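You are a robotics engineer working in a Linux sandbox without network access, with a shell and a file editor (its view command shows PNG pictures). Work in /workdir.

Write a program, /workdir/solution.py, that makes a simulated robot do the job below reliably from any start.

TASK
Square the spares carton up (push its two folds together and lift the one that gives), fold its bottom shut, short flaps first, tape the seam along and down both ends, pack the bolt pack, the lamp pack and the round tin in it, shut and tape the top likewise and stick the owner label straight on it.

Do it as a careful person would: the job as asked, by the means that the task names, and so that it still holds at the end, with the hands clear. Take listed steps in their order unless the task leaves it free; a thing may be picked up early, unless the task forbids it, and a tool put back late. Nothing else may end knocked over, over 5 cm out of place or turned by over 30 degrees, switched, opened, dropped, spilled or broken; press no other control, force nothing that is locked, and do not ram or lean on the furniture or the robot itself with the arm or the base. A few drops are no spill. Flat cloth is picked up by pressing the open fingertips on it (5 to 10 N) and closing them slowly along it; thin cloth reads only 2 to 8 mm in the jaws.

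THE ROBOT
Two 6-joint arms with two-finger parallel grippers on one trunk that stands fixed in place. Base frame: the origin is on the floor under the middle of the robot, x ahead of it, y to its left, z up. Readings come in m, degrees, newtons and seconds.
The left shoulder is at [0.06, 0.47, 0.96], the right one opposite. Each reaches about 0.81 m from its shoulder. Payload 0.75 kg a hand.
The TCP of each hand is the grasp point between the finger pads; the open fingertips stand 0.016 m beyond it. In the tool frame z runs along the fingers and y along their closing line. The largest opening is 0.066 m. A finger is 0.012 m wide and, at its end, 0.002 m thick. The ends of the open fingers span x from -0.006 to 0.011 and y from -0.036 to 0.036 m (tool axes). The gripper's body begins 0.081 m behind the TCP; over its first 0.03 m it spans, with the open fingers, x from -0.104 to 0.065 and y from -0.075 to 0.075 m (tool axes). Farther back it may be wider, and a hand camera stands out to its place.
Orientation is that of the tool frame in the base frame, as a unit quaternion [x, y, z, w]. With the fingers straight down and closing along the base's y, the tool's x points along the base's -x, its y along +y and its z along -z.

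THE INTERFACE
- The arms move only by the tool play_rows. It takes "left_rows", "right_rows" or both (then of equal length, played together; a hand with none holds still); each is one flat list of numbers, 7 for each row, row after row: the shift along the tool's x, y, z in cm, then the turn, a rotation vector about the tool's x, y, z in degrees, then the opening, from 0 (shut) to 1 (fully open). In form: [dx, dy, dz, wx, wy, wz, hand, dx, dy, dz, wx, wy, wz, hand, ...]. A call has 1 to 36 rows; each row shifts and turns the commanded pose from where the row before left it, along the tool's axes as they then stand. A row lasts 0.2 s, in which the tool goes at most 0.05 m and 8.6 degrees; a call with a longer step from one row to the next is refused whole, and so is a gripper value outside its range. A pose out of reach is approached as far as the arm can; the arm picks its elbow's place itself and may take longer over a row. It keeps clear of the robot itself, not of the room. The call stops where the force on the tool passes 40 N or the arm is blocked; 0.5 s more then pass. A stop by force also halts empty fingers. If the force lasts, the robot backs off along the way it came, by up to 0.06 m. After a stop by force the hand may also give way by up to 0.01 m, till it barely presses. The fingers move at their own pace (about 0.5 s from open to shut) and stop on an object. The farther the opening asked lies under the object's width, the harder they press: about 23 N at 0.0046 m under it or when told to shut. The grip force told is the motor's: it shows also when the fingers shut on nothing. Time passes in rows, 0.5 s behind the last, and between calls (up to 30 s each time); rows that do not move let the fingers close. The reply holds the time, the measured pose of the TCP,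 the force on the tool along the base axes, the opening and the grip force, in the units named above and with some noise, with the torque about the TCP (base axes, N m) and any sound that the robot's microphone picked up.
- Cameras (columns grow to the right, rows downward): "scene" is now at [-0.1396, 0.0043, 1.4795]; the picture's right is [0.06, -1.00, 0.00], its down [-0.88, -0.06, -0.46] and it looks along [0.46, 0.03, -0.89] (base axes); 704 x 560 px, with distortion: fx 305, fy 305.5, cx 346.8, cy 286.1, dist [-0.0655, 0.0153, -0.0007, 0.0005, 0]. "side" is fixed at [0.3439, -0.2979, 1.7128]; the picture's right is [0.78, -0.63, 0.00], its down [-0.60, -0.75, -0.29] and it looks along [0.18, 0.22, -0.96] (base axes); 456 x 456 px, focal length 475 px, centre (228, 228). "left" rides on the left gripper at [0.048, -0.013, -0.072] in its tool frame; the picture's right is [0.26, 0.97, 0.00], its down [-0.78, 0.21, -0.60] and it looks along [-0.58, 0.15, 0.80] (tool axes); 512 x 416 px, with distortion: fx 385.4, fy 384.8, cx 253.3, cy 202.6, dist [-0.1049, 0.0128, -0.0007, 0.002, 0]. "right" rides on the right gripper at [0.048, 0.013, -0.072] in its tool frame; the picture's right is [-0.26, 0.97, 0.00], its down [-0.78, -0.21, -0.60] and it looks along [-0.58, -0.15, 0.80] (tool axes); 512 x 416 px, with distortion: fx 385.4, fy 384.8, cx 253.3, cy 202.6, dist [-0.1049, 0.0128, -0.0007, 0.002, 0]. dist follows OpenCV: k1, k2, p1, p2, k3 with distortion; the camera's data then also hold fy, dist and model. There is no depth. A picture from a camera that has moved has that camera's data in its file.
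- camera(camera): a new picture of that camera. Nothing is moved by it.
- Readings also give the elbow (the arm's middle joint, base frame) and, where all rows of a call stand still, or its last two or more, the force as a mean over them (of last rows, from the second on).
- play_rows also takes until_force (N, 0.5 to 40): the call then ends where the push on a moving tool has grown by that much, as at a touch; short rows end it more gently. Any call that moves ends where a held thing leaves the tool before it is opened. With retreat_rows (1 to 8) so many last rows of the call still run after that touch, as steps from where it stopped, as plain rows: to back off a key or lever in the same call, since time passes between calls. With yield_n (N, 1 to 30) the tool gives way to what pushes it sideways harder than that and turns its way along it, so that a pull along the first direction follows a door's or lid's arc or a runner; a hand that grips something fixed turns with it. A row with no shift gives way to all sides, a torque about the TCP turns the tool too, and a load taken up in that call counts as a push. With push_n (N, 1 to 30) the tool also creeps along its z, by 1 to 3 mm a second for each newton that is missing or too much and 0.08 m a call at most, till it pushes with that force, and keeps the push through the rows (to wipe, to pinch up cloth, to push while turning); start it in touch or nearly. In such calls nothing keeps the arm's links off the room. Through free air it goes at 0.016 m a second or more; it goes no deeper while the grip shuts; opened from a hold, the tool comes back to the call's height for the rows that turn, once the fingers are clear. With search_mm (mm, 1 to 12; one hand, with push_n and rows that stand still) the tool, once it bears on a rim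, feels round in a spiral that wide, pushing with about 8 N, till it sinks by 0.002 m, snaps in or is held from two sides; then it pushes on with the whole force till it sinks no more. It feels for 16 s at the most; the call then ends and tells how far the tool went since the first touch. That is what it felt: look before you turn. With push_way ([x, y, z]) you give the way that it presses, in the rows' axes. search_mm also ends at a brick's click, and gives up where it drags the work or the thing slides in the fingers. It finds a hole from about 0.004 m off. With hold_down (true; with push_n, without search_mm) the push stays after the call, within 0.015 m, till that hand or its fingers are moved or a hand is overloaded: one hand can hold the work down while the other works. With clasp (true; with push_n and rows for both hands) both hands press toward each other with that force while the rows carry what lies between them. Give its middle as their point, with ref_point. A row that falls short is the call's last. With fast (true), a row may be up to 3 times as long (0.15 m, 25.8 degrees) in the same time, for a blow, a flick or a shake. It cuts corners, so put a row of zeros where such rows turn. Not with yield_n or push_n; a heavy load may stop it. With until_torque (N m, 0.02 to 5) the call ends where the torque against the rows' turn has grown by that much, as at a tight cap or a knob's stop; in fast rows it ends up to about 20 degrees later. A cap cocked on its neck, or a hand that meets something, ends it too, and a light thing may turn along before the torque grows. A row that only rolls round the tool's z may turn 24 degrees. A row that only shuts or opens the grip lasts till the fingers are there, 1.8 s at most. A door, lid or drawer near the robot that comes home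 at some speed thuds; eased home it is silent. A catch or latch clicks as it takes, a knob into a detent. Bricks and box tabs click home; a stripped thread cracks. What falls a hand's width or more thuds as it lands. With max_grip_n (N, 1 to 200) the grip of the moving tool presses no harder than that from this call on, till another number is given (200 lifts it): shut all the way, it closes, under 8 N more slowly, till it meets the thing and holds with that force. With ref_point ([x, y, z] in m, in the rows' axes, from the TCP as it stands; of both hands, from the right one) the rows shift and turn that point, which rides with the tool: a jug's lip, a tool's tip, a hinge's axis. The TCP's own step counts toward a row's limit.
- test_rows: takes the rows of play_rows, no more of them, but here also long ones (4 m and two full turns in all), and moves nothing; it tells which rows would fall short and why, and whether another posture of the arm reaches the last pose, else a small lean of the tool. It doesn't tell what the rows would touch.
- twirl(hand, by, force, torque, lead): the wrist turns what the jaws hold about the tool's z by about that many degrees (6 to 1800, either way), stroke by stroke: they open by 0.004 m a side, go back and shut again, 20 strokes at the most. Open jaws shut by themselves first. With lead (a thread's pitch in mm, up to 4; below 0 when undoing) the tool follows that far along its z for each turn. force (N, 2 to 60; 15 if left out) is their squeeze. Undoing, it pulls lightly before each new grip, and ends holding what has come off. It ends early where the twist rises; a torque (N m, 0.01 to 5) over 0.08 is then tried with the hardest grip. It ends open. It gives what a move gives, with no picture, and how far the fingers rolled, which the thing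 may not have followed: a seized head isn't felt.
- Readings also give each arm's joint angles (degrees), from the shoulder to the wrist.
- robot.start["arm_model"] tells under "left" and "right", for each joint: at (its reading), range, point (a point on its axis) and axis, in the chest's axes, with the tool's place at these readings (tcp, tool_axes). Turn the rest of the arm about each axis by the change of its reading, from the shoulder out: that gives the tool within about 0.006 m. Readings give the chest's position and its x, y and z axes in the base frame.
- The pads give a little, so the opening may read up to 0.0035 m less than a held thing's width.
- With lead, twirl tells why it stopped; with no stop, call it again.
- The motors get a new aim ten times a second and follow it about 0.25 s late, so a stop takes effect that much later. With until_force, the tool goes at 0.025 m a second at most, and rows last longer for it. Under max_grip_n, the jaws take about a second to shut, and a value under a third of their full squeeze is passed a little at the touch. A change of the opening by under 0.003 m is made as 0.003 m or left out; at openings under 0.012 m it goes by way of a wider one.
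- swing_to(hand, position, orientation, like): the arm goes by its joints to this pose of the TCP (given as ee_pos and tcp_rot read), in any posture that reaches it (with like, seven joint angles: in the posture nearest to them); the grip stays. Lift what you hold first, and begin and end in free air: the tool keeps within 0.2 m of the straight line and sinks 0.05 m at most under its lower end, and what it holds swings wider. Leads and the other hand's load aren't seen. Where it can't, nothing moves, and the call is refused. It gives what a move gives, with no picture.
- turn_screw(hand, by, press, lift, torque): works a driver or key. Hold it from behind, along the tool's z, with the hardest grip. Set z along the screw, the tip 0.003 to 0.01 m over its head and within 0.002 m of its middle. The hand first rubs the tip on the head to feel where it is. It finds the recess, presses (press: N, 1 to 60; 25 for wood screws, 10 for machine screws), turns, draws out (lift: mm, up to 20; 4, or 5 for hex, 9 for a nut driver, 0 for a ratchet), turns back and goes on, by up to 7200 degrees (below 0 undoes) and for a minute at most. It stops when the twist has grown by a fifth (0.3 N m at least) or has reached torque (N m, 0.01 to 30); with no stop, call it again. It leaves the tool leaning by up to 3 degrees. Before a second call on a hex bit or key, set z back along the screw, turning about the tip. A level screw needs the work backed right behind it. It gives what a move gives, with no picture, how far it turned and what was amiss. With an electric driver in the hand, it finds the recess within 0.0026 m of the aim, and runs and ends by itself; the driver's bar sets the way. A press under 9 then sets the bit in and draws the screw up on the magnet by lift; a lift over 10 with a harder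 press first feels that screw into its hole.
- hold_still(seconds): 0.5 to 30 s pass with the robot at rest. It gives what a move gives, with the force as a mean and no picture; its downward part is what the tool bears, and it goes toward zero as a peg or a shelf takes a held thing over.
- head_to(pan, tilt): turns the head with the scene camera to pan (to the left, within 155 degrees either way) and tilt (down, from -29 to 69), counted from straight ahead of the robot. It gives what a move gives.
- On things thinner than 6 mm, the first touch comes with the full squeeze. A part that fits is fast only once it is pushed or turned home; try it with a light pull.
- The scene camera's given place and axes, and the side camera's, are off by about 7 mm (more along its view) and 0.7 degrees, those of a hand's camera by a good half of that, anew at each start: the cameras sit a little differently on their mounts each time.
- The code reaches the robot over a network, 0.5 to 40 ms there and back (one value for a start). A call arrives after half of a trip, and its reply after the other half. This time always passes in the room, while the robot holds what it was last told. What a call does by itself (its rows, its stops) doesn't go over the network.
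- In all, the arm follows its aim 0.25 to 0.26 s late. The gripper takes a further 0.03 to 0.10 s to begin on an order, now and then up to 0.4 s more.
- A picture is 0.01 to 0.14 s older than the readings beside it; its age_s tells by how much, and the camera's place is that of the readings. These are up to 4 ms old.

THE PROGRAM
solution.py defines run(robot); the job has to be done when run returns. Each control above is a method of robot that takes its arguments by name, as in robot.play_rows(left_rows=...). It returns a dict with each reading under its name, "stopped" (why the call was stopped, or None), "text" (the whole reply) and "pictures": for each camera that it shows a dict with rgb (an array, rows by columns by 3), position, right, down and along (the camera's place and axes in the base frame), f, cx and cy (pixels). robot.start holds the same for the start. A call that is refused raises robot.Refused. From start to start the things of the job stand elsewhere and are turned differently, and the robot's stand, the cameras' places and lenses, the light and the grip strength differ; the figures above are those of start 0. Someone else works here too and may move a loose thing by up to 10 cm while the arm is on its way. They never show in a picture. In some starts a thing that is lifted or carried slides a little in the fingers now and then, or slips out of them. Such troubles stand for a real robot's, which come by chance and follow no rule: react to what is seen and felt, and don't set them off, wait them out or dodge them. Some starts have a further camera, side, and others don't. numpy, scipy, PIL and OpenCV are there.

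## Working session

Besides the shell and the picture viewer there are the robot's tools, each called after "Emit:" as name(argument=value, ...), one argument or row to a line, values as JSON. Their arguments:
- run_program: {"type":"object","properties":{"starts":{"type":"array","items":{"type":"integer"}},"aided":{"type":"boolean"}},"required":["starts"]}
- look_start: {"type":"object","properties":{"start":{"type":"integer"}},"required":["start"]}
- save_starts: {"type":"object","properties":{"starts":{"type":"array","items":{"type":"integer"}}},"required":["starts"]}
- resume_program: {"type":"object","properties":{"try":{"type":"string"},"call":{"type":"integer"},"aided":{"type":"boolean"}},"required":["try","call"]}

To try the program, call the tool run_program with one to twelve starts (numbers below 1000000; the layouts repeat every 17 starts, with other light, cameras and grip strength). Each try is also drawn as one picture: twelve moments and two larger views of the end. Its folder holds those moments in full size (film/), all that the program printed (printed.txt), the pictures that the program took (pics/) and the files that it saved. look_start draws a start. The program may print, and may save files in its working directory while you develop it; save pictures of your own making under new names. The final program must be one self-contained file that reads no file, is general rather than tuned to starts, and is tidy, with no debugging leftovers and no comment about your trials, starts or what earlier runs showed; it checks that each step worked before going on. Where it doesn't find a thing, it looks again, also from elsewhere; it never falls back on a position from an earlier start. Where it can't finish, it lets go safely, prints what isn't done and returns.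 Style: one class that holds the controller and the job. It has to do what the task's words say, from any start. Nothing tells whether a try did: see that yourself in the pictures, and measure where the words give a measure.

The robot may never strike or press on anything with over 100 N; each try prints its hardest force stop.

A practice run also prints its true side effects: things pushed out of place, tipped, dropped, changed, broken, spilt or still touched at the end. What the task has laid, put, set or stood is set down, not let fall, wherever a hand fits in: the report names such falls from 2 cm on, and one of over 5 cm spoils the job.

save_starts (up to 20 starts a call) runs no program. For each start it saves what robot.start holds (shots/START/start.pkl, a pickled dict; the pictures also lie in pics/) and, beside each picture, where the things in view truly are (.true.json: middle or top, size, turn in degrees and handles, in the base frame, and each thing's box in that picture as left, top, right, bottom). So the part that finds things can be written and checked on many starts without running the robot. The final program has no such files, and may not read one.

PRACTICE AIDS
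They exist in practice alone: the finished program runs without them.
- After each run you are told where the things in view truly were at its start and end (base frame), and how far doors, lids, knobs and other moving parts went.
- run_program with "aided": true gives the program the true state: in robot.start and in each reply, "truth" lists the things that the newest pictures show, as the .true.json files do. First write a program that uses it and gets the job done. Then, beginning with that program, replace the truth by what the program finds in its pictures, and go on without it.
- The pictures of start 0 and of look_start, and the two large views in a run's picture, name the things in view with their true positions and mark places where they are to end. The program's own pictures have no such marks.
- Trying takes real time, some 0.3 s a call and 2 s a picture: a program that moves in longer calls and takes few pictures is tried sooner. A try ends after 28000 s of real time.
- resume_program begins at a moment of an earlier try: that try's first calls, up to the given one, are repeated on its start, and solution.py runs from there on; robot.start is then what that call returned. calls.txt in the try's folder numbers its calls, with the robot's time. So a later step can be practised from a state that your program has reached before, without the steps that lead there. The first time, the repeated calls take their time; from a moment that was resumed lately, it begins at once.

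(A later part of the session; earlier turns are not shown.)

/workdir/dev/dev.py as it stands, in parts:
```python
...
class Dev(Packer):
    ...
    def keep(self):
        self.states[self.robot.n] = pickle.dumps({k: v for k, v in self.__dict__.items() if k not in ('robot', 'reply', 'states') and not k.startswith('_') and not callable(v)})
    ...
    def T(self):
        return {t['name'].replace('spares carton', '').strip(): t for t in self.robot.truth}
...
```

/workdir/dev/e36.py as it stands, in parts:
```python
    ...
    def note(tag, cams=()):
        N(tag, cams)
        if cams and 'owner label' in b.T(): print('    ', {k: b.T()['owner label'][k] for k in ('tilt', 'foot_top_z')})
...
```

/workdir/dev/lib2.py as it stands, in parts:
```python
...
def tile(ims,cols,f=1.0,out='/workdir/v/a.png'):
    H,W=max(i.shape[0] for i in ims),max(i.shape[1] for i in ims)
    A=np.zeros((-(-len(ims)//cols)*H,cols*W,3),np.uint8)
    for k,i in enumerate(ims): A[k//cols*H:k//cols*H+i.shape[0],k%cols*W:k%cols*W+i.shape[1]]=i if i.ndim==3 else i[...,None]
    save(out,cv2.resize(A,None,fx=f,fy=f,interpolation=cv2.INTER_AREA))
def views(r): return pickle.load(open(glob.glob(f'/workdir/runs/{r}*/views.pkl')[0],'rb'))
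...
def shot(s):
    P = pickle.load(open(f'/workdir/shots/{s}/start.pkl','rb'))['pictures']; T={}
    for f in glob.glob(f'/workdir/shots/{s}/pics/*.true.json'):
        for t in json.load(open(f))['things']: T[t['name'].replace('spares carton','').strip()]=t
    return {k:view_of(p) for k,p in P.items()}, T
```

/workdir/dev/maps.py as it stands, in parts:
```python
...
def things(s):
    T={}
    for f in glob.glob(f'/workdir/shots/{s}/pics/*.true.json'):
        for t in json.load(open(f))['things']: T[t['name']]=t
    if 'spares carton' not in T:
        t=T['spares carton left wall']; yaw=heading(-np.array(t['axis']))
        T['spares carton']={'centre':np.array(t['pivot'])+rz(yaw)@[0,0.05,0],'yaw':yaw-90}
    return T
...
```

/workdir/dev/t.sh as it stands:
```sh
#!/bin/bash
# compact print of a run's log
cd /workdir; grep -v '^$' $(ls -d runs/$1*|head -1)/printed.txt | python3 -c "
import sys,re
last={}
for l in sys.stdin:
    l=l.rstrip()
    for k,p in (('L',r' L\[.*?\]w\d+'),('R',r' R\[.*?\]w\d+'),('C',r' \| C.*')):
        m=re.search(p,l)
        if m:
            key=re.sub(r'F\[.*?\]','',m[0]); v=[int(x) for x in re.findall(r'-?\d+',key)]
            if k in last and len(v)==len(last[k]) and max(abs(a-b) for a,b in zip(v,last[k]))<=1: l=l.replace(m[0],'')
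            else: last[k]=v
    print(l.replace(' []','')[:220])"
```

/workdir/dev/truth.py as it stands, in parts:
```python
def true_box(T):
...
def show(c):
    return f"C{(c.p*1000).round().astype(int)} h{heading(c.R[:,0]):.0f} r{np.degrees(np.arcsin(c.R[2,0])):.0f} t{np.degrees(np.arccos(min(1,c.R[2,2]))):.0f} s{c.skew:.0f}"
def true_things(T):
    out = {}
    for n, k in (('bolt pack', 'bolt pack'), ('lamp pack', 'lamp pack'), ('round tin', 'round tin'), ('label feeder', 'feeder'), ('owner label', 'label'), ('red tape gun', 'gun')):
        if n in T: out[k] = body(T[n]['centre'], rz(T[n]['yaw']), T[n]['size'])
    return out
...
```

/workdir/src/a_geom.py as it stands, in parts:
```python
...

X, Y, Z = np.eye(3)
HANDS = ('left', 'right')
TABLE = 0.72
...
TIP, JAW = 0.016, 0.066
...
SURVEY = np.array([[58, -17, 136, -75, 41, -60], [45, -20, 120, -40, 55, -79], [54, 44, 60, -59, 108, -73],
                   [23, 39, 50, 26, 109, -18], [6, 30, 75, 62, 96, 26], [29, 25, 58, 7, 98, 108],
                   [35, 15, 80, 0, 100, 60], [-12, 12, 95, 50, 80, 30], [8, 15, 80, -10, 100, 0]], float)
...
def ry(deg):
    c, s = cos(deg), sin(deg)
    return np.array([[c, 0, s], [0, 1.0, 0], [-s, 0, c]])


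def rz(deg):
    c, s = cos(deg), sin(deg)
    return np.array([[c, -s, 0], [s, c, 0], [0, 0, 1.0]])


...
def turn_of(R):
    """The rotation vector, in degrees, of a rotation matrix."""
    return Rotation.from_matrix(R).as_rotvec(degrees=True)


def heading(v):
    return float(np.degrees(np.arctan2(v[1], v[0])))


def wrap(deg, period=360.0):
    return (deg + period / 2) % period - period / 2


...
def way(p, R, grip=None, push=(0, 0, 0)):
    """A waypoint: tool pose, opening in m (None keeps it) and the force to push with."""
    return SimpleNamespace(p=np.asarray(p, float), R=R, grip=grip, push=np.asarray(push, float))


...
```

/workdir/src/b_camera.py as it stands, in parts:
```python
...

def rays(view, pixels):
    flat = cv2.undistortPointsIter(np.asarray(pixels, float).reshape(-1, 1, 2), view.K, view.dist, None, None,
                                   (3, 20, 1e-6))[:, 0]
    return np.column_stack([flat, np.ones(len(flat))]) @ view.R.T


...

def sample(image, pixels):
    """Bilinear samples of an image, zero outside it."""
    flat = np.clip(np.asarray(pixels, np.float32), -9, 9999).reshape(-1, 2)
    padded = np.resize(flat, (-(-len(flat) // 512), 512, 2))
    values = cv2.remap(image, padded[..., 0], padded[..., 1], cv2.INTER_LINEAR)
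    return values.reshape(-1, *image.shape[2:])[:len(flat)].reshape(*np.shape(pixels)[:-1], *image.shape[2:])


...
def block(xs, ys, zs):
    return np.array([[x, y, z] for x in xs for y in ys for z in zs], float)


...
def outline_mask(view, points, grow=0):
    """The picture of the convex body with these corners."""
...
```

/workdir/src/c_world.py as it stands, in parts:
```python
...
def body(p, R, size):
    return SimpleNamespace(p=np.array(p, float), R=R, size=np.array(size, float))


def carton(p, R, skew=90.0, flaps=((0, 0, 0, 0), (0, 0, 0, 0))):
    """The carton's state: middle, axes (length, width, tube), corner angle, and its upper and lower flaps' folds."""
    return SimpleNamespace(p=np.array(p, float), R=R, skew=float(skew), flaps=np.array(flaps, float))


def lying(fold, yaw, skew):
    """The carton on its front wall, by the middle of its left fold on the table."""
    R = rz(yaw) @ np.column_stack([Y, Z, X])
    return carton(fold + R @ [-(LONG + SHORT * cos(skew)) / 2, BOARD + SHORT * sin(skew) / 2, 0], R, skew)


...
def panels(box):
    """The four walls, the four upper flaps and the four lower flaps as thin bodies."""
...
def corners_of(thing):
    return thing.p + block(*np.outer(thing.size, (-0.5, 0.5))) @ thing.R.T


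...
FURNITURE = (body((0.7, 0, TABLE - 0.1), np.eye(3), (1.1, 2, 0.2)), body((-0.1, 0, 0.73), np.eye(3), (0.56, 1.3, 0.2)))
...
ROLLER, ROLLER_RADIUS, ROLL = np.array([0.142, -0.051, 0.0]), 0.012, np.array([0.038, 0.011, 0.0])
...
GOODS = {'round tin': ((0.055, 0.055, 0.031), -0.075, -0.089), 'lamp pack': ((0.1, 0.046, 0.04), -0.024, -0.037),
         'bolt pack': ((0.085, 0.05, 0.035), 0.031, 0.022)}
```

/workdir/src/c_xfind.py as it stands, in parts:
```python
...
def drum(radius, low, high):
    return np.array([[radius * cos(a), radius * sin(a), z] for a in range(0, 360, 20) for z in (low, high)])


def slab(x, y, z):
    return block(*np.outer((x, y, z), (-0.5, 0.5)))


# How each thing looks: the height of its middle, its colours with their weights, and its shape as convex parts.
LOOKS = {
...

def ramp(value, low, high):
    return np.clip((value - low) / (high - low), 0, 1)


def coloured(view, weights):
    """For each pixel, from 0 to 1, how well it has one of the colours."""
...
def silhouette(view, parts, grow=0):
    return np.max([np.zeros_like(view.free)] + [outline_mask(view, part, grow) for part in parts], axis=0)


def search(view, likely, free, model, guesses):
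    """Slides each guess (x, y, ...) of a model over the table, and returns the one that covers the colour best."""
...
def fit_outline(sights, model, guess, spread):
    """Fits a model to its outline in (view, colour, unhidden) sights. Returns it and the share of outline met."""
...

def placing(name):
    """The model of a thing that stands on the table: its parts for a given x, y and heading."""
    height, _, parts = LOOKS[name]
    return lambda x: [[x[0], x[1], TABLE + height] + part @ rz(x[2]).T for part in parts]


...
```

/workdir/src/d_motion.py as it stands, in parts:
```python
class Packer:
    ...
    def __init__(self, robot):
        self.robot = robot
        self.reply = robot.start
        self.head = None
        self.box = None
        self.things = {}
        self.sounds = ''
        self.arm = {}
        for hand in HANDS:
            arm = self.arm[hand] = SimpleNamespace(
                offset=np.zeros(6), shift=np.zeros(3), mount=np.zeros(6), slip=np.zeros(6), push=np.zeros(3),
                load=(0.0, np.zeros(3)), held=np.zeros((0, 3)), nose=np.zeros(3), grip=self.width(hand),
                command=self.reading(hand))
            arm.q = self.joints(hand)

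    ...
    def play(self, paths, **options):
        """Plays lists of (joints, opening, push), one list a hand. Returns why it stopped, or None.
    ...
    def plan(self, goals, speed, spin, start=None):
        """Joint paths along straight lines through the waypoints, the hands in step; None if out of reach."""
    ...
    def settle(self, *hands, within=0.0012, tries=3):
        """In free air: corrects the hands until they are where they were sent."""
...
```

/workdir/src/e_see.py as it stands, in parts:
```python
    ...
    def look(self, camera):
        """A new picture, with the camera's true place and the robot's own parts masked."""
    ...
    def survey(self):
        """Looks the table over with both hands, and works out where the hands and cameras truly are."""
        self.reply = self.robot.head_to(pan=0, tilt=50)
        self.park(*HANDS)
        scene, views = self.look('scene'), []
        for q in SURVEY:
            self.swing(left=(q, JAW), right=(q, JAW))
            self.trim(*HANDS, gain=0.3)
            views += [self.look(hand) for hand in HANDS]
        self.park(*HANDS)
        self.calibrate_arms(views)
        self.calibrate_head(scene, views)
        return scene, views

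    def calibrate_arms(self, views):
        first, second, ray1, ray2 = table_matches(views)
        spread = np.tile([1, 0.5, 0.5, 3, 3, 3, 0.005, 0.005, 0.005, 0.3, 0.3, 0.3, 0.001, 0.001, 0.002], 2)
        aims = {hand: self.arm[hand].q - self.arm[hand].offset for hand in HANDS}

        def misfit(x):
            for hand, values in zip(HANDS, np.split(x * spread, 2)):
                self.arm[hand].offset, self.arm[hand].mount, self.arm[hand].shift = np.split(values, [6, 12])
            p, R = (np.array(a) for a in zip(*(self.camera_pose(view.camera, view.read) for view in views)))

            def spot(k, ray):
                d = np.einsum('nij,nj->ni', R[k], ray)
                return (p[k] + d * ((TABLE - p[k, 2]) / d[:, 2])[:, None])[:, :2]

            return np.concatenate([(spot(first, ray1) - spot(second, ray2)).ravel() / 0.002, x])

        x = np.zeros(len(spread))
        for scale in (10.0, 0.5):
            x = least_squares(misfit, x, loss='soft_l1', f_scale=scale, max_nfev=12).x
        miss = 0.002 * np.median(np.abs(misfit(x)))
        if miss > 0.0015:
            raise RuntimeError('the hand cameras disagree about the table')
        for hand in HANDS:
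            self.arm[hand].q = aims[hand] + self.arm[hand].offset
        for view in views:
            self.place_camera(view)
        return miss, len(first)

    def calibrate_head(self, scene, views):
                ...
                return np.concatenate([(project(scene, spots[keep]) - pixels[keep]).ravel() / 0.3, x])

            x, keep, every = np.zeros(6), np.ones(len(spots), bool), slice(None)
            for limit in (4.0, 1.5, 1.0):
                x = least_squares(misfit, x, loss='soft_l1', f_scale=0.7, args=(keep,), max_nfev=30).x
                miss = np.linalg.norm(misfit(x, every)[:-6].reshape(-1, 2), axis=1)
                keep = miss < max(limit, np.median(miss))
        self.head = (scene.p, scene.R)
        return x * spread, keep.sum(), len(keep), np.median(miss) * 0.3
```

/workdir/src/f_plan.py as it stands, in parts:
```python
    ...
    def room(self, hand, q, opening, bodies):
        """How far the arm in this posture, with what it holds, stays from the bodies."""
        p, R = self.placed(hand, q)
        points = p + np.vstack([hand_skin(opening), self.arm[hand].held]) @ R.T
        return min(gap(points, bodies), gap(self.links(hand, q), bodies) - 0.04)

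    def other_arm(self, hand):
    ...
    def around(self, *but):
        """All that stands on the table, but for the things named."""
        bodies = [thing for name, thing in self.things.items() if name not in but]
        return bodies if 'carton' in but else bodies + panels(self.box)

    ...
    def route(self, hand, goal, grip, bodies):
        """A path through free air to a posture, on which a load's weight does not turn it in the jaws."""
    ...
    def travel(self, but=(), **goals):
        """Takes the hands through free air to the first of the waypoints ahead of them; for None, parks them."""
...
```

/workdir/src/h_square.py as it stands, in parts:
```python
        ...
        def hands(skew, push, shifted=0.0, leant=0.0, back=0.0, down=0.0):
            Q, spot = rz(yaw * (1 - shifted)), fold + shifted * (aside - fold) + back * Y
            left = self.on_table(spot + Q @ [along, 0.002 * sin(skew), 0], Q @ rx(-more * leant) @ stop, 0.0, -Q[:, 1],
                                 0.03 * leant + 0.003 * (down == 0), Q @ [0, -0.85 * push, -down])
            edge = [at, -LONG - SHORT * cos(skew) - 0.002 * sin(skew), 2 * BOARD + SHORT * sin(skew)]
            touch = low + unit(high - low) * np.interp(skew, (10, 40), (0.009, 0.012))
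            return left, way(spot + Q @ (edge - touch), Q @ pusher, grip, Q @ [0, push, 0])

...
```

View /workdir/v/a.png

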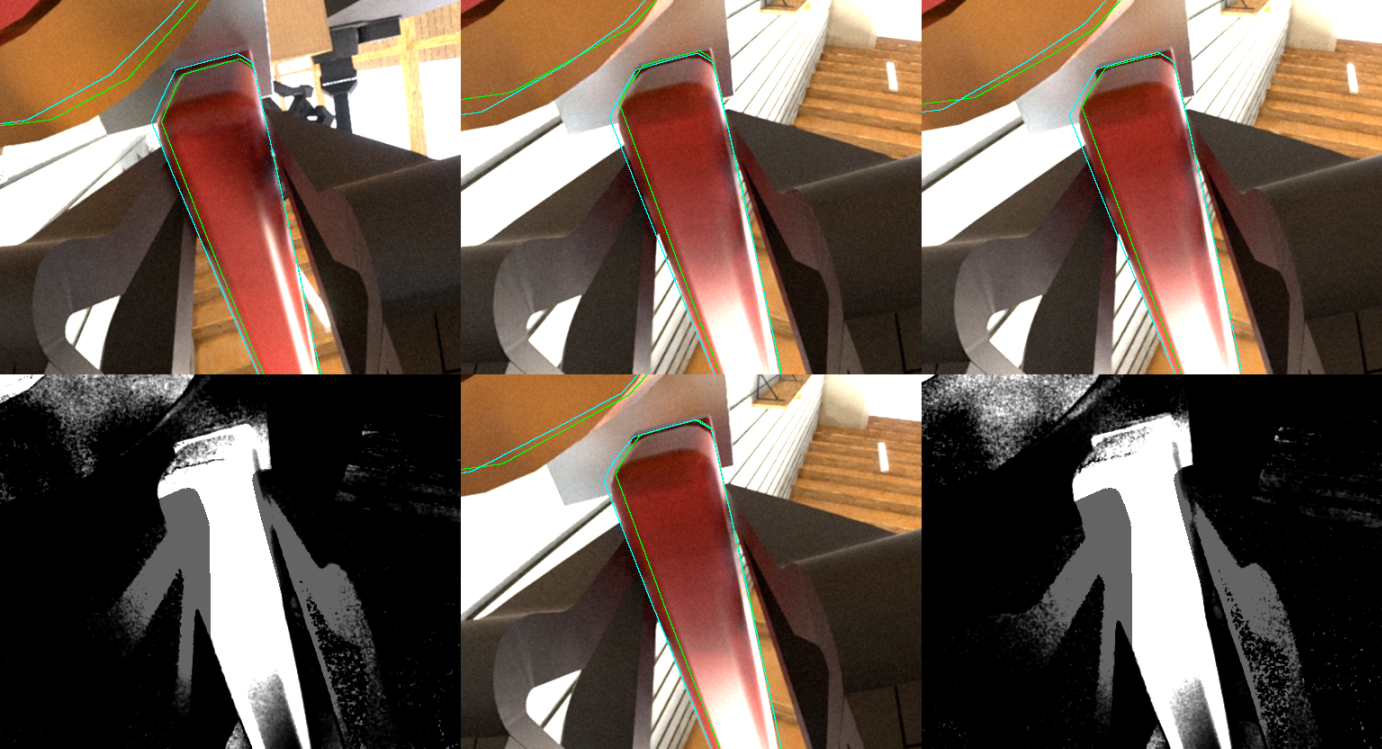

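```bash
cd /workdir && cat > /tmp/b.py <<'E'
exec(open('/workdir/dev/lib2.py').read())
ims=[]
for r,s in (('011_start1',1),('011_start4',4)):
    V=views(r); T=shot(s)[1]
    for v in V: T.update(getattr(v,'truth',{}))
    g=true_things(T)['gun']; print(g.p,heading(g.R[:,0]),(np.array(T['red tape gun']['handles'][0])-g.p)@g.R)
    def model(x):
        return [[x[0],x[1],g.p[2]]+part@rz(x[2]).T for part in ([x[3],x[4],0]+drum(x[5],-.028,x[6]),block((-.153,x[7]),(-.017-x[8],-.017+x[8]),(-.02,x[9])))]
    S=[(w,coloured(w,LOOKS['gun'][1]),w.free) for w in V]
    x=np.array([*g.p[:2],heading(g.R[:,0]),.038,.011,.052,.024,-.022,.01,.012])
    for _ in range(2): x,q=fit_outline(S,model,x,(.01,.01,.5,.01,.01,.01,.01,.01,.003,.005))
    print(x,q)
    n=0
    for v in V[1:]:
        m=silhouette(v,model(x))
        if m.sum()>9000 and n<3:
            im=np.clip(v.rgb*1.3,0,255).astype(np.uint8); im[(cv2.dilate(m,np.ones((3,3)))-m)>0]=(0,255,255); ims.append(im); n+=1
tile(ims,3,.9)
E
rm -f v/a.png; timeout 200 python3 /tmp/b.py
```

```text
[ 0.519 -0.371  0.749] 10.0 [-0.0934 -0.017   0.    ]
[ 0.5167 -0.3788  9.4917  0.0357  0.0107  0.0539  0.0253 -0.0242  0.0085  0.0152] 0.8602661596958175
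[ 0.565 -0.376  0.749] -3.0000000000000004 [-0.0932 -0.0179  0.    ]
[ 0.565  -0.3764 -2.6884  0.0376  0.0097  0.0533  0.025  -0.0239  0.0084  0.0172] 0.8088235294117647
```

View /workdir/v/a.png

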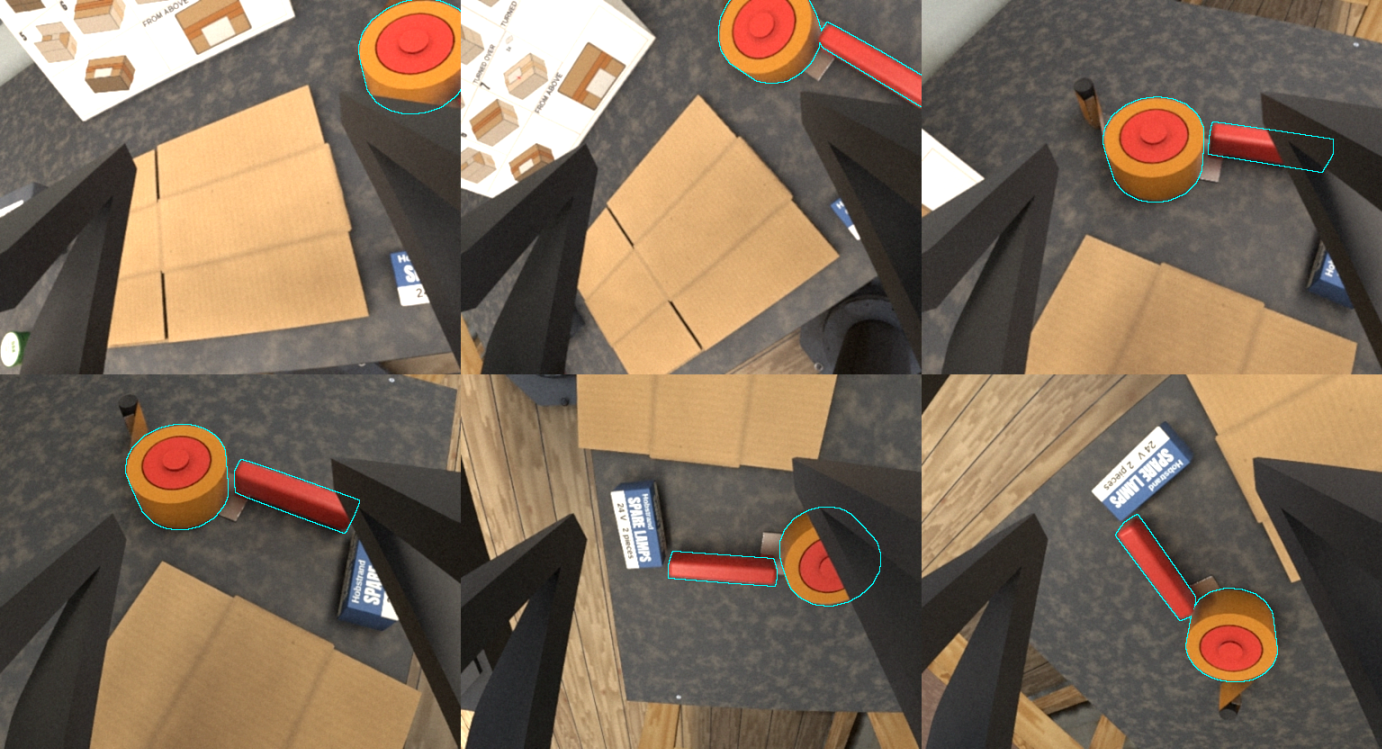

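```bash
cd /workdir && cp -r src src_before_perception && python3 - <<'E'
import re
def sub(f,a,b,n=1):
    s=open(f).read(); assert a in s,(f,a); open(f,'w').write(s.replace(a,b,n))
f='src/c_xfind.py'
s=open(f).read()
i,j=s.index('# How each thing looks'),s.index('def ramp')
s=s[:i]+'''def kind(height, colours, parts, turns, solids):
    """How a thing looks: the height of its middle, its weighted colours, its shape as convex parts,
    the headings to try it at, and the bodies to keep clear of."""
    return SimpleNamespace(height=height, colours=colours, parts=parts, turns=turns, solids=solids)


def pack_kind(name, colour):
    size = GOODS[name][0]
    return kind(size[2] / 2, {colour: 1.0, 'white': 0.7}, [slab(*size)], range(-90, 90, 12), [body(O, I, size)])


HANDLE = np.vstack([block((-0.153, -0.024), (-0.028, -0.006), (-0.012, 0.012)),
                    block((-0.153, -0.024), (-0.024, -0.01), (-0.017, 0.017))])
KINDS = {
    'leaflet': kind(0.1335, {'white': 1.0}, [slab(0.002, 0.42, 0.297) @ ry(26).T], range(-40, 41, 10),
                    [body(O, ry(26), (0.01, 0.42, 0.297))]),
    'gun': kind(0.029, {'orange': 1.0, 'red': 1.0}, [ROLL + drum(0.0535, -0.028, 0.025), HANDLE], range(-90, 91, 10),
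                [body((0.07, 0, 0), I, (0.17, 0.125, 0.058)), body((-0.085, -0.017, -0.006), I, (0.136, 0.024, 0.046))]),
    'label': kind(0.075, {'white': 1.0}, [slab(0.114, 0.076, 0.0004)], range(-60, 61, 10),
                  [body(O, I, (0.114, 0.076, 0.002))]),
    'bolt pack': pack_kind('bolt pack', 'red'),
    'lamp pack': pack_kind('lamp pack', 'blue'),
    'round tin': kind(0.0155, {'green': 1.0, 'white': 0.8}, [drum(0.0277, -0.0155, 0.0155)], [0],
                      [body(O, rz(turn), (0.055, 0.028, 0.031)) for turn in (0, 60, 120)]),
}
FEEDER = body((0.026, 0, -0.0375), I, (0.12, 0.12, 0.075))


'''+s[j:]
i=s.index('def placing')
s=s[:i]+'''def match(sights, model, guess, variants, spread):
    """Fits a model where it is expected and, if that is not convincing, where a search of the first sight finds it."""
    near, view = fit_outline(sights, model, guess, spread), sights[0][0]
    if near[1] > 0.85:
        return near
    x = view.p + view.R[:, 2] * (TABLE - view.p[2]) / min(view.R[2, 2], -0.3)
    for _ in range(2):
        x = search(*sights[0], model, [np.array([*x[:2], *variant]) for variant in variants])
    far = fit_outline(sights, model, x, spread)
    return far if far[1] > near[1] + 0.05 else near


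def placing(parts, height):
    """The model of a level thing: its parts for a given x, y and heading."""
    return lambda x: [[x[0], x[1], height] + part @ rz(x[2]).T for part in parts]


def rested(box, x):
    """The carton on the table at a given x and y, with a further turn, a corner angle and further folds of the flaps."""
    box = carton([x[0], x[1], 0], rz(x[2]) @ box.R, x[3], box.flaps)
    box.p[2] = TABLE - min(corners_of(part)[:, 2].min() for part in panels(box))
    box.flaps[0, :len(x) - 4] += x[4:]
    return box
'''
open(f,'w').write(s)
sub('src/a_geom.py',"X, Y, Z = np.eye(3)\n","O, I = np.zeros(3), np.eye(3)\nX, Y, Z = I\n")
s=open('src/b_camera.py').read()
i,j=s.index('def rays'),s.index('def sample')
open('src/b_camera.py','w').write(s[:i]+s[j:])
sub('src/f_plan.py','''        bodies = [thing for name, thing in self.things.items() if name not in but]
        return bodies if 'carton' in but else bodies + panels(self.box)''','''        bodies = [body(thing.p + thing.R @ part.p, thing.R @ part.R, part.size) for name, thing in self.things.items()
                  if name not in but for part in (KINDS[name].solids if name in KINDS else [FEEDER])]
        return bodies if 'carton' in but or self.box is None else bodies + panels(self.box)''')
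E
grep -n "on_level\|rays(" src/*.py dev/dev.py; cat > /tmp/b.py <<'E'
exec(open('/workdir/dev/lib2.py').read())
rng=np.random.default_rng(0); ims=[]
for r in ('020','021','022','023','024','026','030','037','044','053','059','060','062'):
  try: V=[v for v in views(r) if v.camera=='scene' and true_box(v.truth)]
  except Exception as e: print(r,e); continue
  for v in V[:1]+V[1:][-1:]:
    tb=true_box(v.truth)
    if .05<abs(tb.R[2,2])<.995: continue
    b0=carton(tb.p,tb.R,tb.skew,np.round(tb.flaps/30)*30)
    model=lambda x:[corners_of(p) for p in panels(rested(b0,x))]
    S=[(v,coloured(v,{'brown':1}),v.free)]
    tr=np.array([*tb.p[:2],0,tb.skew,0,0,0,0]); out=[]
    t0=time.time()
    for k in range(2):
        g=tr+rng.uniform(-1,1,8)*[.02,.02,7,7,0,0,0,0]
        x,q=match(S,model,g,[(t+g[2],s+g[3],0,0,0,0) for t in (-10,0,10) for s in (-10,0,10)],(.02,.02,6,6,4,4,4,4))
        out.append((((x-tr)[:4]*[1000,1000,1,1]).round(1).tolist(),round(float(q),2)))
    print(r,v.n,show(tb),tb.flaps.round().astype(int).tolist(),*out,round(time.time()-t0,1))
    m=silhouette(v,model(x)); im=v.rgb.copy(); im[((cv2.dilate(m,np.ones((3,3)))-m)*v.free)>0]=(0,255,255); ims.append(im[170:380,230:490])
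tile(ims,5,1.2)
E
rm -f v/a.png; timeout 500 python3 /tmp/b.py
```

```text
src/b_camera.py:47:    return np.stack(np.broadcast_arrays(np.arange(x1, x0, -step)[:, None], np.arange(y1, y0, -step)[None], z), -1)
020 47 C[463 -57 727] h84 r-0 t90 s2 [[0, 0, 0, 0], [0, 0, 0, 0]] ([-1.3, -1.5, 0.5, -4.7], 0.82) ([2.3, -1.6, 0.6, -3.2], 0.88) 0.9
020 74 C[464 -58 727] h84 r-0 t90 s2 [[0, 0, 0, 0], [0, 0, 0, 0]] ([1.9, -0.6, -0.1, -0.2], 0.79) ([1.9, -0.6, -0.1, -0.2], 0.8) 1.3
021 64 C[463 -57 727] h84 r-0 t90 s2 [[0, 0, 0, 0], [0, 0, 0, 0]] ([-3.5, -1.2, 0.5, -6.0], 0.71) ([2.3, -0.3, 0.2, -0.3], 0.73) 1.3
021 70 C[461 -53 727] h85 r0 t90 s2 [[0, 0, 0, 0], [0, 0, 0, 0]] ([-23.5, 4.6, 0.0, 6.2], 0.64) ([-4.7, -2.5, -0.1, -5.8], 0.68) 1.2
023 49 C[451 -91 755] h89 r-0 t90 s22 [[0, 0, 0, 0], [0, 0, 0, 0]] ([1.0, -4.3, -0.8, -0.3], 0.81) ([1.0, -4.3, -0.8, -0.4], 0.82) 1.3
024 48 C[449 -69 764] h90 r0 t90 s28 [[0, 0, 0, 0], [0, 0, 0, 0]] ([1.1, -5.4, -0.4, -1.0], 0.87) ([1.0, -5.4, -0.4, -1.0], 0.87) 0.3
024 63 C[418 -44 856] h91 r-0 t0 s146 [[0, 0, -1, 0], [0, 0, -1, 0]] ([0.5, -4.0, -1.3, 1.3], 0.86) ([0.5, -3.9, -1.3, 1.2], 0.87) 0.3
026 65 C[418 -44 856] h91 r-0 t0 s146 [[0, 0, -1, 0], [0, 0, -1, 0]] ([0.6, -4.1, -1.2, 1.3], 0.86) ([0.6, -4.0, -1.2, 1.3], 0.86) 0.4
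026 106 C[431 -24 856] h91 r0 t0 s90 [[0, 0, 0, 0], [-1, 0, -1, 0]] ([2.3, -7.9, -0.9, 1.9], 0.79) ([2.3, -7.4, -0.9, 1.5], 0.81) 1.4
030 74 C[439 -10 856] h92 r-0 t0 s92 [[65, 0, 64, 0], [-1, 2, -1, 0]] ([2.4, -4.7, -0.9, -0.1], 0.83) ([2.4, -4.6, -0.9, -0.2], 0.84) 1.4
030 99 C[ 468 -107  856] h160 r-0 t0 s92 [[65, 1, 64, 1], [0, 7, 0, 1]] ([-0.1, -3.5, -0.3, 1.2], 0.72) ([0.8, -0.5, 1.3, 2.6], 0.73) 1.3
037 76 C[439 -10 856] h92 r-0 t0 s92 [[65, 0, 64, 0], [-1, 2, -1, 0]] ([2.6, -2.5, -0.7, -1.4], 0.85) ([2.6, -4.3, -0.8, -0.3], 0.84) 1.3
037 106 C[451 -50 856] h155 r-0 t0 s90 [[97, 90, 90, 90], [-1, 6, 0, -1]] ([-1.4, -4.9, -0.4, -0.5], 0.58) ([5.9, -2.2, -3.6, 3.8], 0.52) 1.3
044 108 C[451 -50 856] h155 r-0 t0 s90 [[97, 90, 90, 90], [-1, 6, -1, 0]] ([6.8, -2.0, -3.7, 3.5], 0.55) ([6.5, -1.4, -3.2, 4.1], 0.55) 1.3
059 145 C[452 -37 857] h156 r-0 t0 s90 [[97, 90, 90, 90], [-1, 1, 0, 0]] ([0.1, -4.3, -1.0, -0.1], 0.83) ([-0.0, -4.2, -1.1, 0.1], 0.83) 1.4
059 169 C[443 -11 772] h91 r-0 t0 s90 [[1, 0, -1, 0], [0, 0, 0, 0]] ([3.0, -10.1, -0.8, 3.5], 0.6) ([3.3, -8.2, -1.1, 1.7], 0.56) 1.2
060 162 C[444 -47 772] h176 r0 t0 s90 [[1, 1, -1, 1], [0, 90, 92, 90]] ([6.6, -1.8, 1.2, 1.9], 0.33) ([6.0, -6.7, -1.3, -0.7], 0.48) 1.1
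060 250 C[416   2 772] h90 r0 t0 s90 [[1, 0, -1, 0], [0, 0, 0, 0]] ([3.9, -14.6, -0.5, 7.0], 0.57) ([4.6, -5.2, -0.5, 0.1], 0.56) 1.1
062 264 C[415   2 772] h90 r0 t0 s90 [[97, 0, 63, 0], [90, 90, 0, 90]] ([-43.7, 8.9, -0.7, -1.2], 0.49) ([-43.8, 8.8, -0.4, -0.9], 0.51) 1.3
062 287 C[447 -49 772] h156 r0 t0 s90 [[97, 90, 91, 90], [90, 90, 0, 90]] ([-155.1, 658.6, 22.5, 1.2], 0.46) ([-190.4, 661.8, 22.4, -13.6], 0.51) 1.3
```

View /workdir/v/a.png

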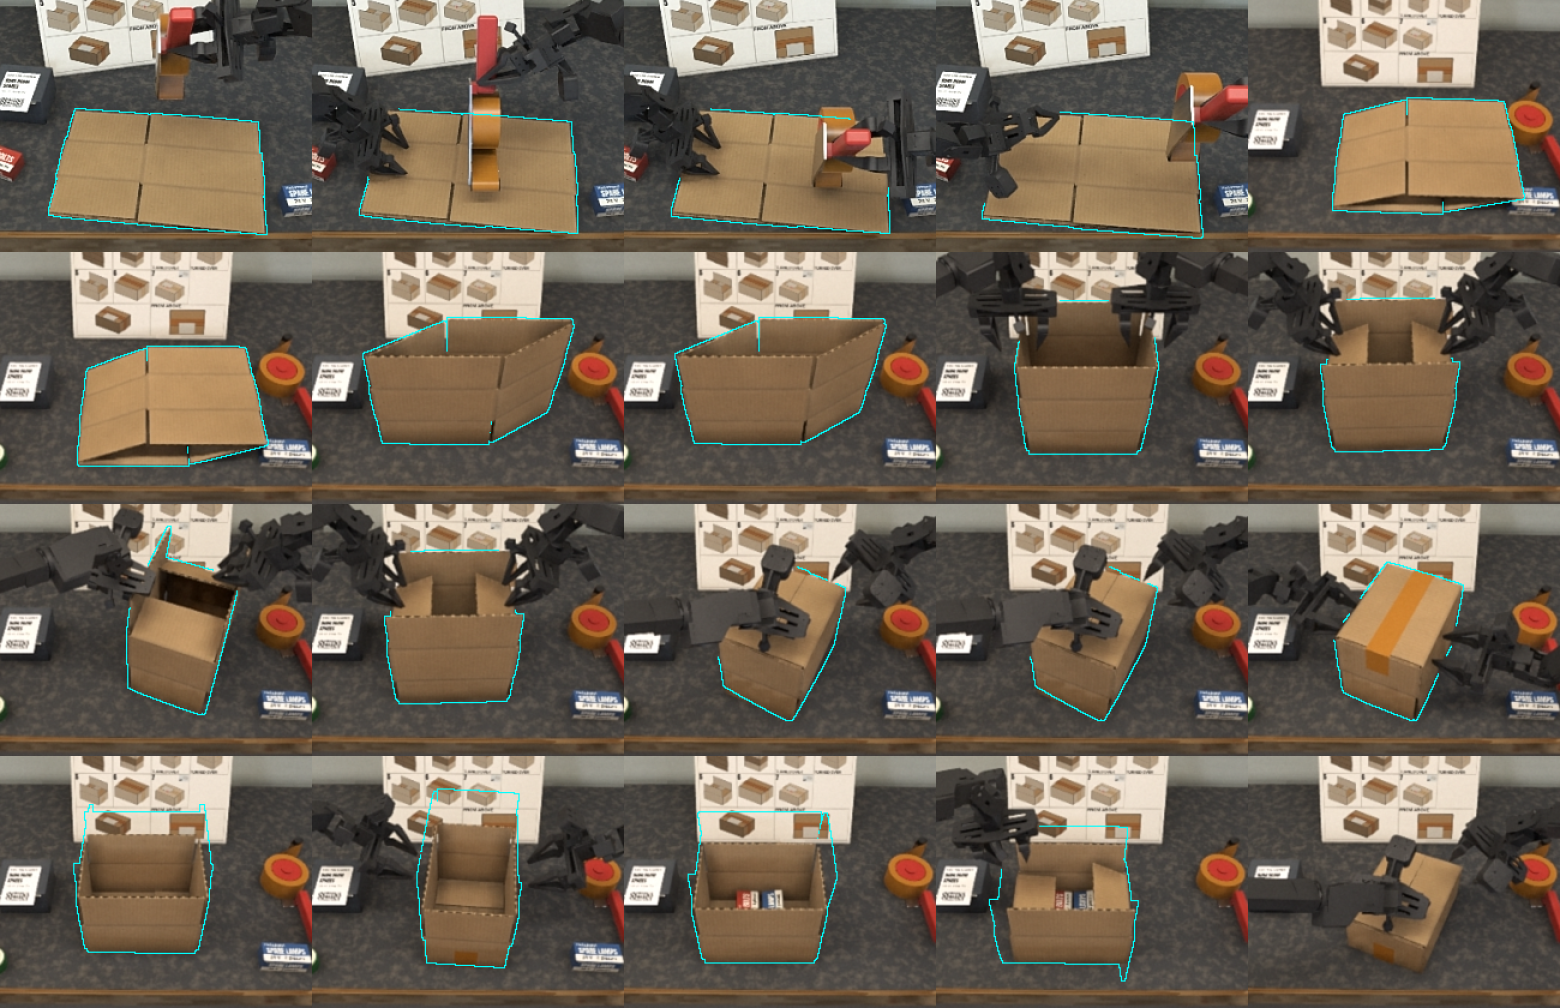

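```bash
cd /workdir && cat > src/g_find.py <<'E'

    # ------------------------------------------------------ finding the things

    def sight(self, view, colours, *but):
        """A view, where it shows the colours, and where neither the arms nor other things than those named are."""
        others = silhouette(view, [corners_of(part) for part in self.around(*but)], 1)
        return view, coloured(view, colours), view.free * (1 - others) * outline_mask(view, BENCH)

    def locate(self, name, view):
        """Looks for a thing in a view and notes its place. Tells whether it was there."""
        looks, old = KINDS[name], self.things.get(name, way((0.45, 0, 0), I))
        own = ('label', 'feeder') if name == 'label' else (name,)
        yaw = heading(old.R[:, 0])
        x, quality = match([self.sight(view, looks.colours, *own)], placing(looks.parts, TABLE + looks.height),
                           [*old.p[:2], yaw], [(turn,) for turn in looks.turns], (0.02, 0.02, 8))
        self.note(f'  {name} by {view.camera}: {(x * [1000, 1000, 1]).round(1)} q {quality:.2f}', None)
        if quality > 0.55:
            yaw += wrap(x[2] - yaw, 360 if name == 'gun' else 180) * (name != 'round tin')
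            self.things.update(dict.fromkeys(own, way((*x[:2], TABLE + looks.height), rz(yaw))))
        return quality > 0.55

    def locate_carton(self, view, turns=(0,), skews=()):
        """Looks for the carton in a view and notes its place, and its corner angle if some are given to try."""
        box = self.box
        x, quality = match([self.sight(view, {'brown': 1.0}, 'carton', 'leaflet', 'label', 'feeder', *GOODS)],
                           lambda x: [corners_of(part) for part in panels(rested(box, x))],
                           [*box.p[:2], 0, box.skew, 0, 0, 0, 0],
                           [(turn, skew, 0, 0, 0, 0) for turn in turns for skew in skews or (box.skew,)],
                           (0.02, 0.02, 6, 6 if skews else 0.3, *[0.3 + 3 * box.R[2, 2]] * 4))
        self.note(f'  carton by {view.camera}: {show(rested(box, x[:4]))} q {quality:.2f}', None)
        if quality > 0.5:
            self.box = rested(box, x[:4])
        return quality > 0.5

    def views(self, hands):
        """One new view after another: by the head, by the head with these hands out of the way, and by the hands."""
        yield self.look('scene')
        if hands:
            self.travel(**dict.fromkeys(hands))
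        yield self.look('scene')
        for hand in hands:
            for q in SURVEY[[8, 6, 3]]:
                bodies = [*FURNITURE, *self.around(), *self.other_arm(hand)]
                if self.room(hand, q, JAW, bodies) > 0.02:
                    self.play({hand: self.route(hand, q, JAW, bodies)})
                    yield self.look(hand)
            self.travel(**{hand: None})

    def find(self, *names, hands=HANDS):
        missing = list(names)
        for view in self.views(hands):
            missing = [name for name in missing if not self.locate(name, view)]
            if not missing:
                return
        raise RuntimeError('the ' + ' and the '.join(missing) + ' cannot be found')

    def find_carton(self, turns=(-10, 0, 10), skews=(), hands=HANDS):
        if not any(self.locate_carton(view, turns, skews) for view in self.views(hands)):
            raise RuntimeError('the carton is not seen as it should be')
        self.note('seen')

    def take_stock(self):
        """Finds the flat carton and all else on the table, and chooses how far out to work."""
        self.box = lying(np.array([0.45, 0.2, TABLE]), 0, 2)
        self.find_carton(range(-30, 31, 6))
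        self.find(*KINDS)
        self.depth = float(np.clip(self.box.p[0] - 0.045, 0.42, 0.45))

    def approach(self, hand, name, plan):
        """Takes a hand to the first of the waypoints that a plan gives for a thing, and looks from there.

        Returns the plan, fitted to the thing's place as seen from close by; if the thing was moved, a new plan."""
        for _ in range(5):
            (ways, *rest), old = plan(), self.things[name]
            self.travel(**{hand: ways})
            self.settle(hand)
            if not self.locate(name, self.look(hand)):
                self.find(name, hands=(hand,))
            new = self.things[name]
            Q = new.R @ old.R.T
            if np.linalg.norm(new.p - old.p) < 0.012 and np.linalg.norm(turn_of(Q)) < 7:
                return [way(new.p + Q @ (w.p - old.p), Q @ w.R, w.grip) for w in ways], *rest
        raise RuntimeError(f'the {name} does not stay where it is seen')
E
python3 - <<'E'
def sub(f,a,b,n=1):
    s=open(f).read(); assert a in s,(f,a); open(f,'w').write(s.replace(a,b,n))
sub('src/c_xfind.py',"FEEDER = body((0.026, 0, -0.0375), I, (0.12, 0.12, 0.075))\n","FEEDER = body((0.026, 0, -0.0375), I, (0.12, 0.12, 0.075))\nBENCH = block((0.19, 0.98), (-0.62, 0.62), (TABLE,))\n")
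sub('src/d_motion.py',"        self.box = None\n","        self.box = None\n        self.depth = None\n        self.gun_grip = None\n")
f='src/e_see.py'
sub(f,"        return scene, views\n","")
sub(f,"        return miss, len(first)\n","")
sub(f,"        return x * spread, keep.sum(), len(keep), np.median(miss) * 0.3\n\n","")
E
bash dev/t.sh 024 | cut -c1-200; bash dev/t.sh 059 | cut -c1-200 | head -24; python3 --version
```

```text
chose left 0.0077
chose right 0.0071
#40 pushed L[424 186 734]e[1 3 1]F[-4 22 8]w0 R[427 -243 743]e[1 3 3]F[-4 -22 3]w46 | C[442 -29 727] h91 r0 t90 s2
#41 gave R[430 -240 770]e[4 4 6]F[0 -19 -3]w46 | C[444 -27 739] h91 r0 t90 s10
#42 55 L[425 185 733]e[2 0 0]F[4 0 3]w0 R[429 -178 875]e[3 -2 4]F[-6 -11 2]w46 | C[442 2 792] h91 r0 t90 s53
#43 moved L[429 70 741]e[1 3 -4]F[4 -4 -9]w0 R[431 -286 880]e[0 -2 2]F[-2 -4 -4]w46 | C[448 -109 799] h90 r2 t90 s59
#44 square L[429 70 762]e[1 1 -1]F[1 0 2]w0 R[434 -199 909]e[3 0 8]F[-6 -7 4]w46 | C[447 -66 828] h90 r9 t90 s96
#45 released L[431 134 740]e[3 -1 3]F[2 -2 -3]w0 R[433 -274 820]e[2 1 3]F[2 1 3]w46 | C[449 -69 764] h90 r0 t90 s28
#49 sync
chose right 0.0105
#55 scooped L[294 472 1061]e[0 0 2]F[1 -1 -3]w0 R[357 -86 856]e[-1 -1 0]F[1 1 -3]w66 | C[461 -68 779] h93 r-0 t93 s36
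#56 pinched R[359 -85 861]e[2 0 5]F[0 -1 -3]w4 | C[468 -61 781] h88 r0 t115 s2 bb-14 ft2 lt-2
#58 hangs R[386 -57 1027]e[0 -1 -1]F[-8 -8 -4]w3 | C[343 -44 889] h90 r-1 t4 s148 bb-3
#59 stands R[506 -57 987]e[1 -1 14]F[-12 -10 4]w3 | C[445 -43 862] h91 r0 t10 s146 bb7 bt4 rb-4 rt-2
#64 sync | C[418 -44 856] h91 r-0 t0 s146
#145 roll L[466 69 869]e[0 1 0]F[4 11 1]w66 R[380 -125 869]e[0 -2 0]F[-11 -15 4]w66 | C[452 -37 857] h156 r-0 t0 s90 bb90 fb90 lb97 rb90
#147 roll L[501 50 895]e[0 0 1]F[-8 14 2]w66 R[483 -162 893]e[0 -3 0]F[-8 -12 3]w66 | C[480 -50 864] h-2 r86 t86 s90 bb90 fb90 lb94 rb90
#149 roll L[504 64 874]e[1 0 2]F[10 -4 -7]w66 R[484 -174 873]e[2 0 1]F[7 2 -6]w66 | C[472 -50 844] h-100 r90 t90 s90 bb90 fb90 lb94 rb90
#151 roll L[461 68 872]e[1 0 1]F[8 -3 -6]w66 R[441 -171 873]e[2 -1 2]F[6 2 -6]w66
#153 roll L[459 54 873]e[1 1 1]F[-4 14 4]w66 R[441 -157 873]e[1 -2 2]F[-7 -15 3]w66 | C[474 -49 844] h-79 r90 t90 s90 bb90 fb90 lb94 rb90
#155 roll L[480 52 831]e[1 0 3]F[-9 14 3]w66 R[462 -159 829]e[1 -3 1]F[-8 -12 4]w66 | C[443 -47 804] h175 r-0 t0 s90 bb90 fb90 lb93 rb90
#157 roll L[482 62 812]e[2 -1 3]F[8 -4 -6]w66 R[461 -168 812]e[1 0 3]F[6 2 -7]w66 | C[444 -47 772] h176 r0 t0 s90 bb90 fb90 lb92 rb90
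#159 roll L[482 80 876]e[1 0 2]F[-1 1 -4]w66 R[457 -184 876]e[-1 1 1]F[-1 -2 -4]w66 | C[444 -47 772] h176 r0 t0 s90 bb90 fb90 lb92
#161 sync
chose left room 0.0150 cost 0.0015
chose right room 0.0150 cost 0.0000
#164 pinched L[363 47 891]e[0 1 0]F[-2 4 4]w3 R[512 -139 891]e[0 0 -1]F[10 7 8]w3 | C[445 -43 772] h176 r0 t0 s90 fb90 lb92 rb90
#170 sync | C[443 -11 772] h91 r-0 t0 s90
Python 3.13.15
```

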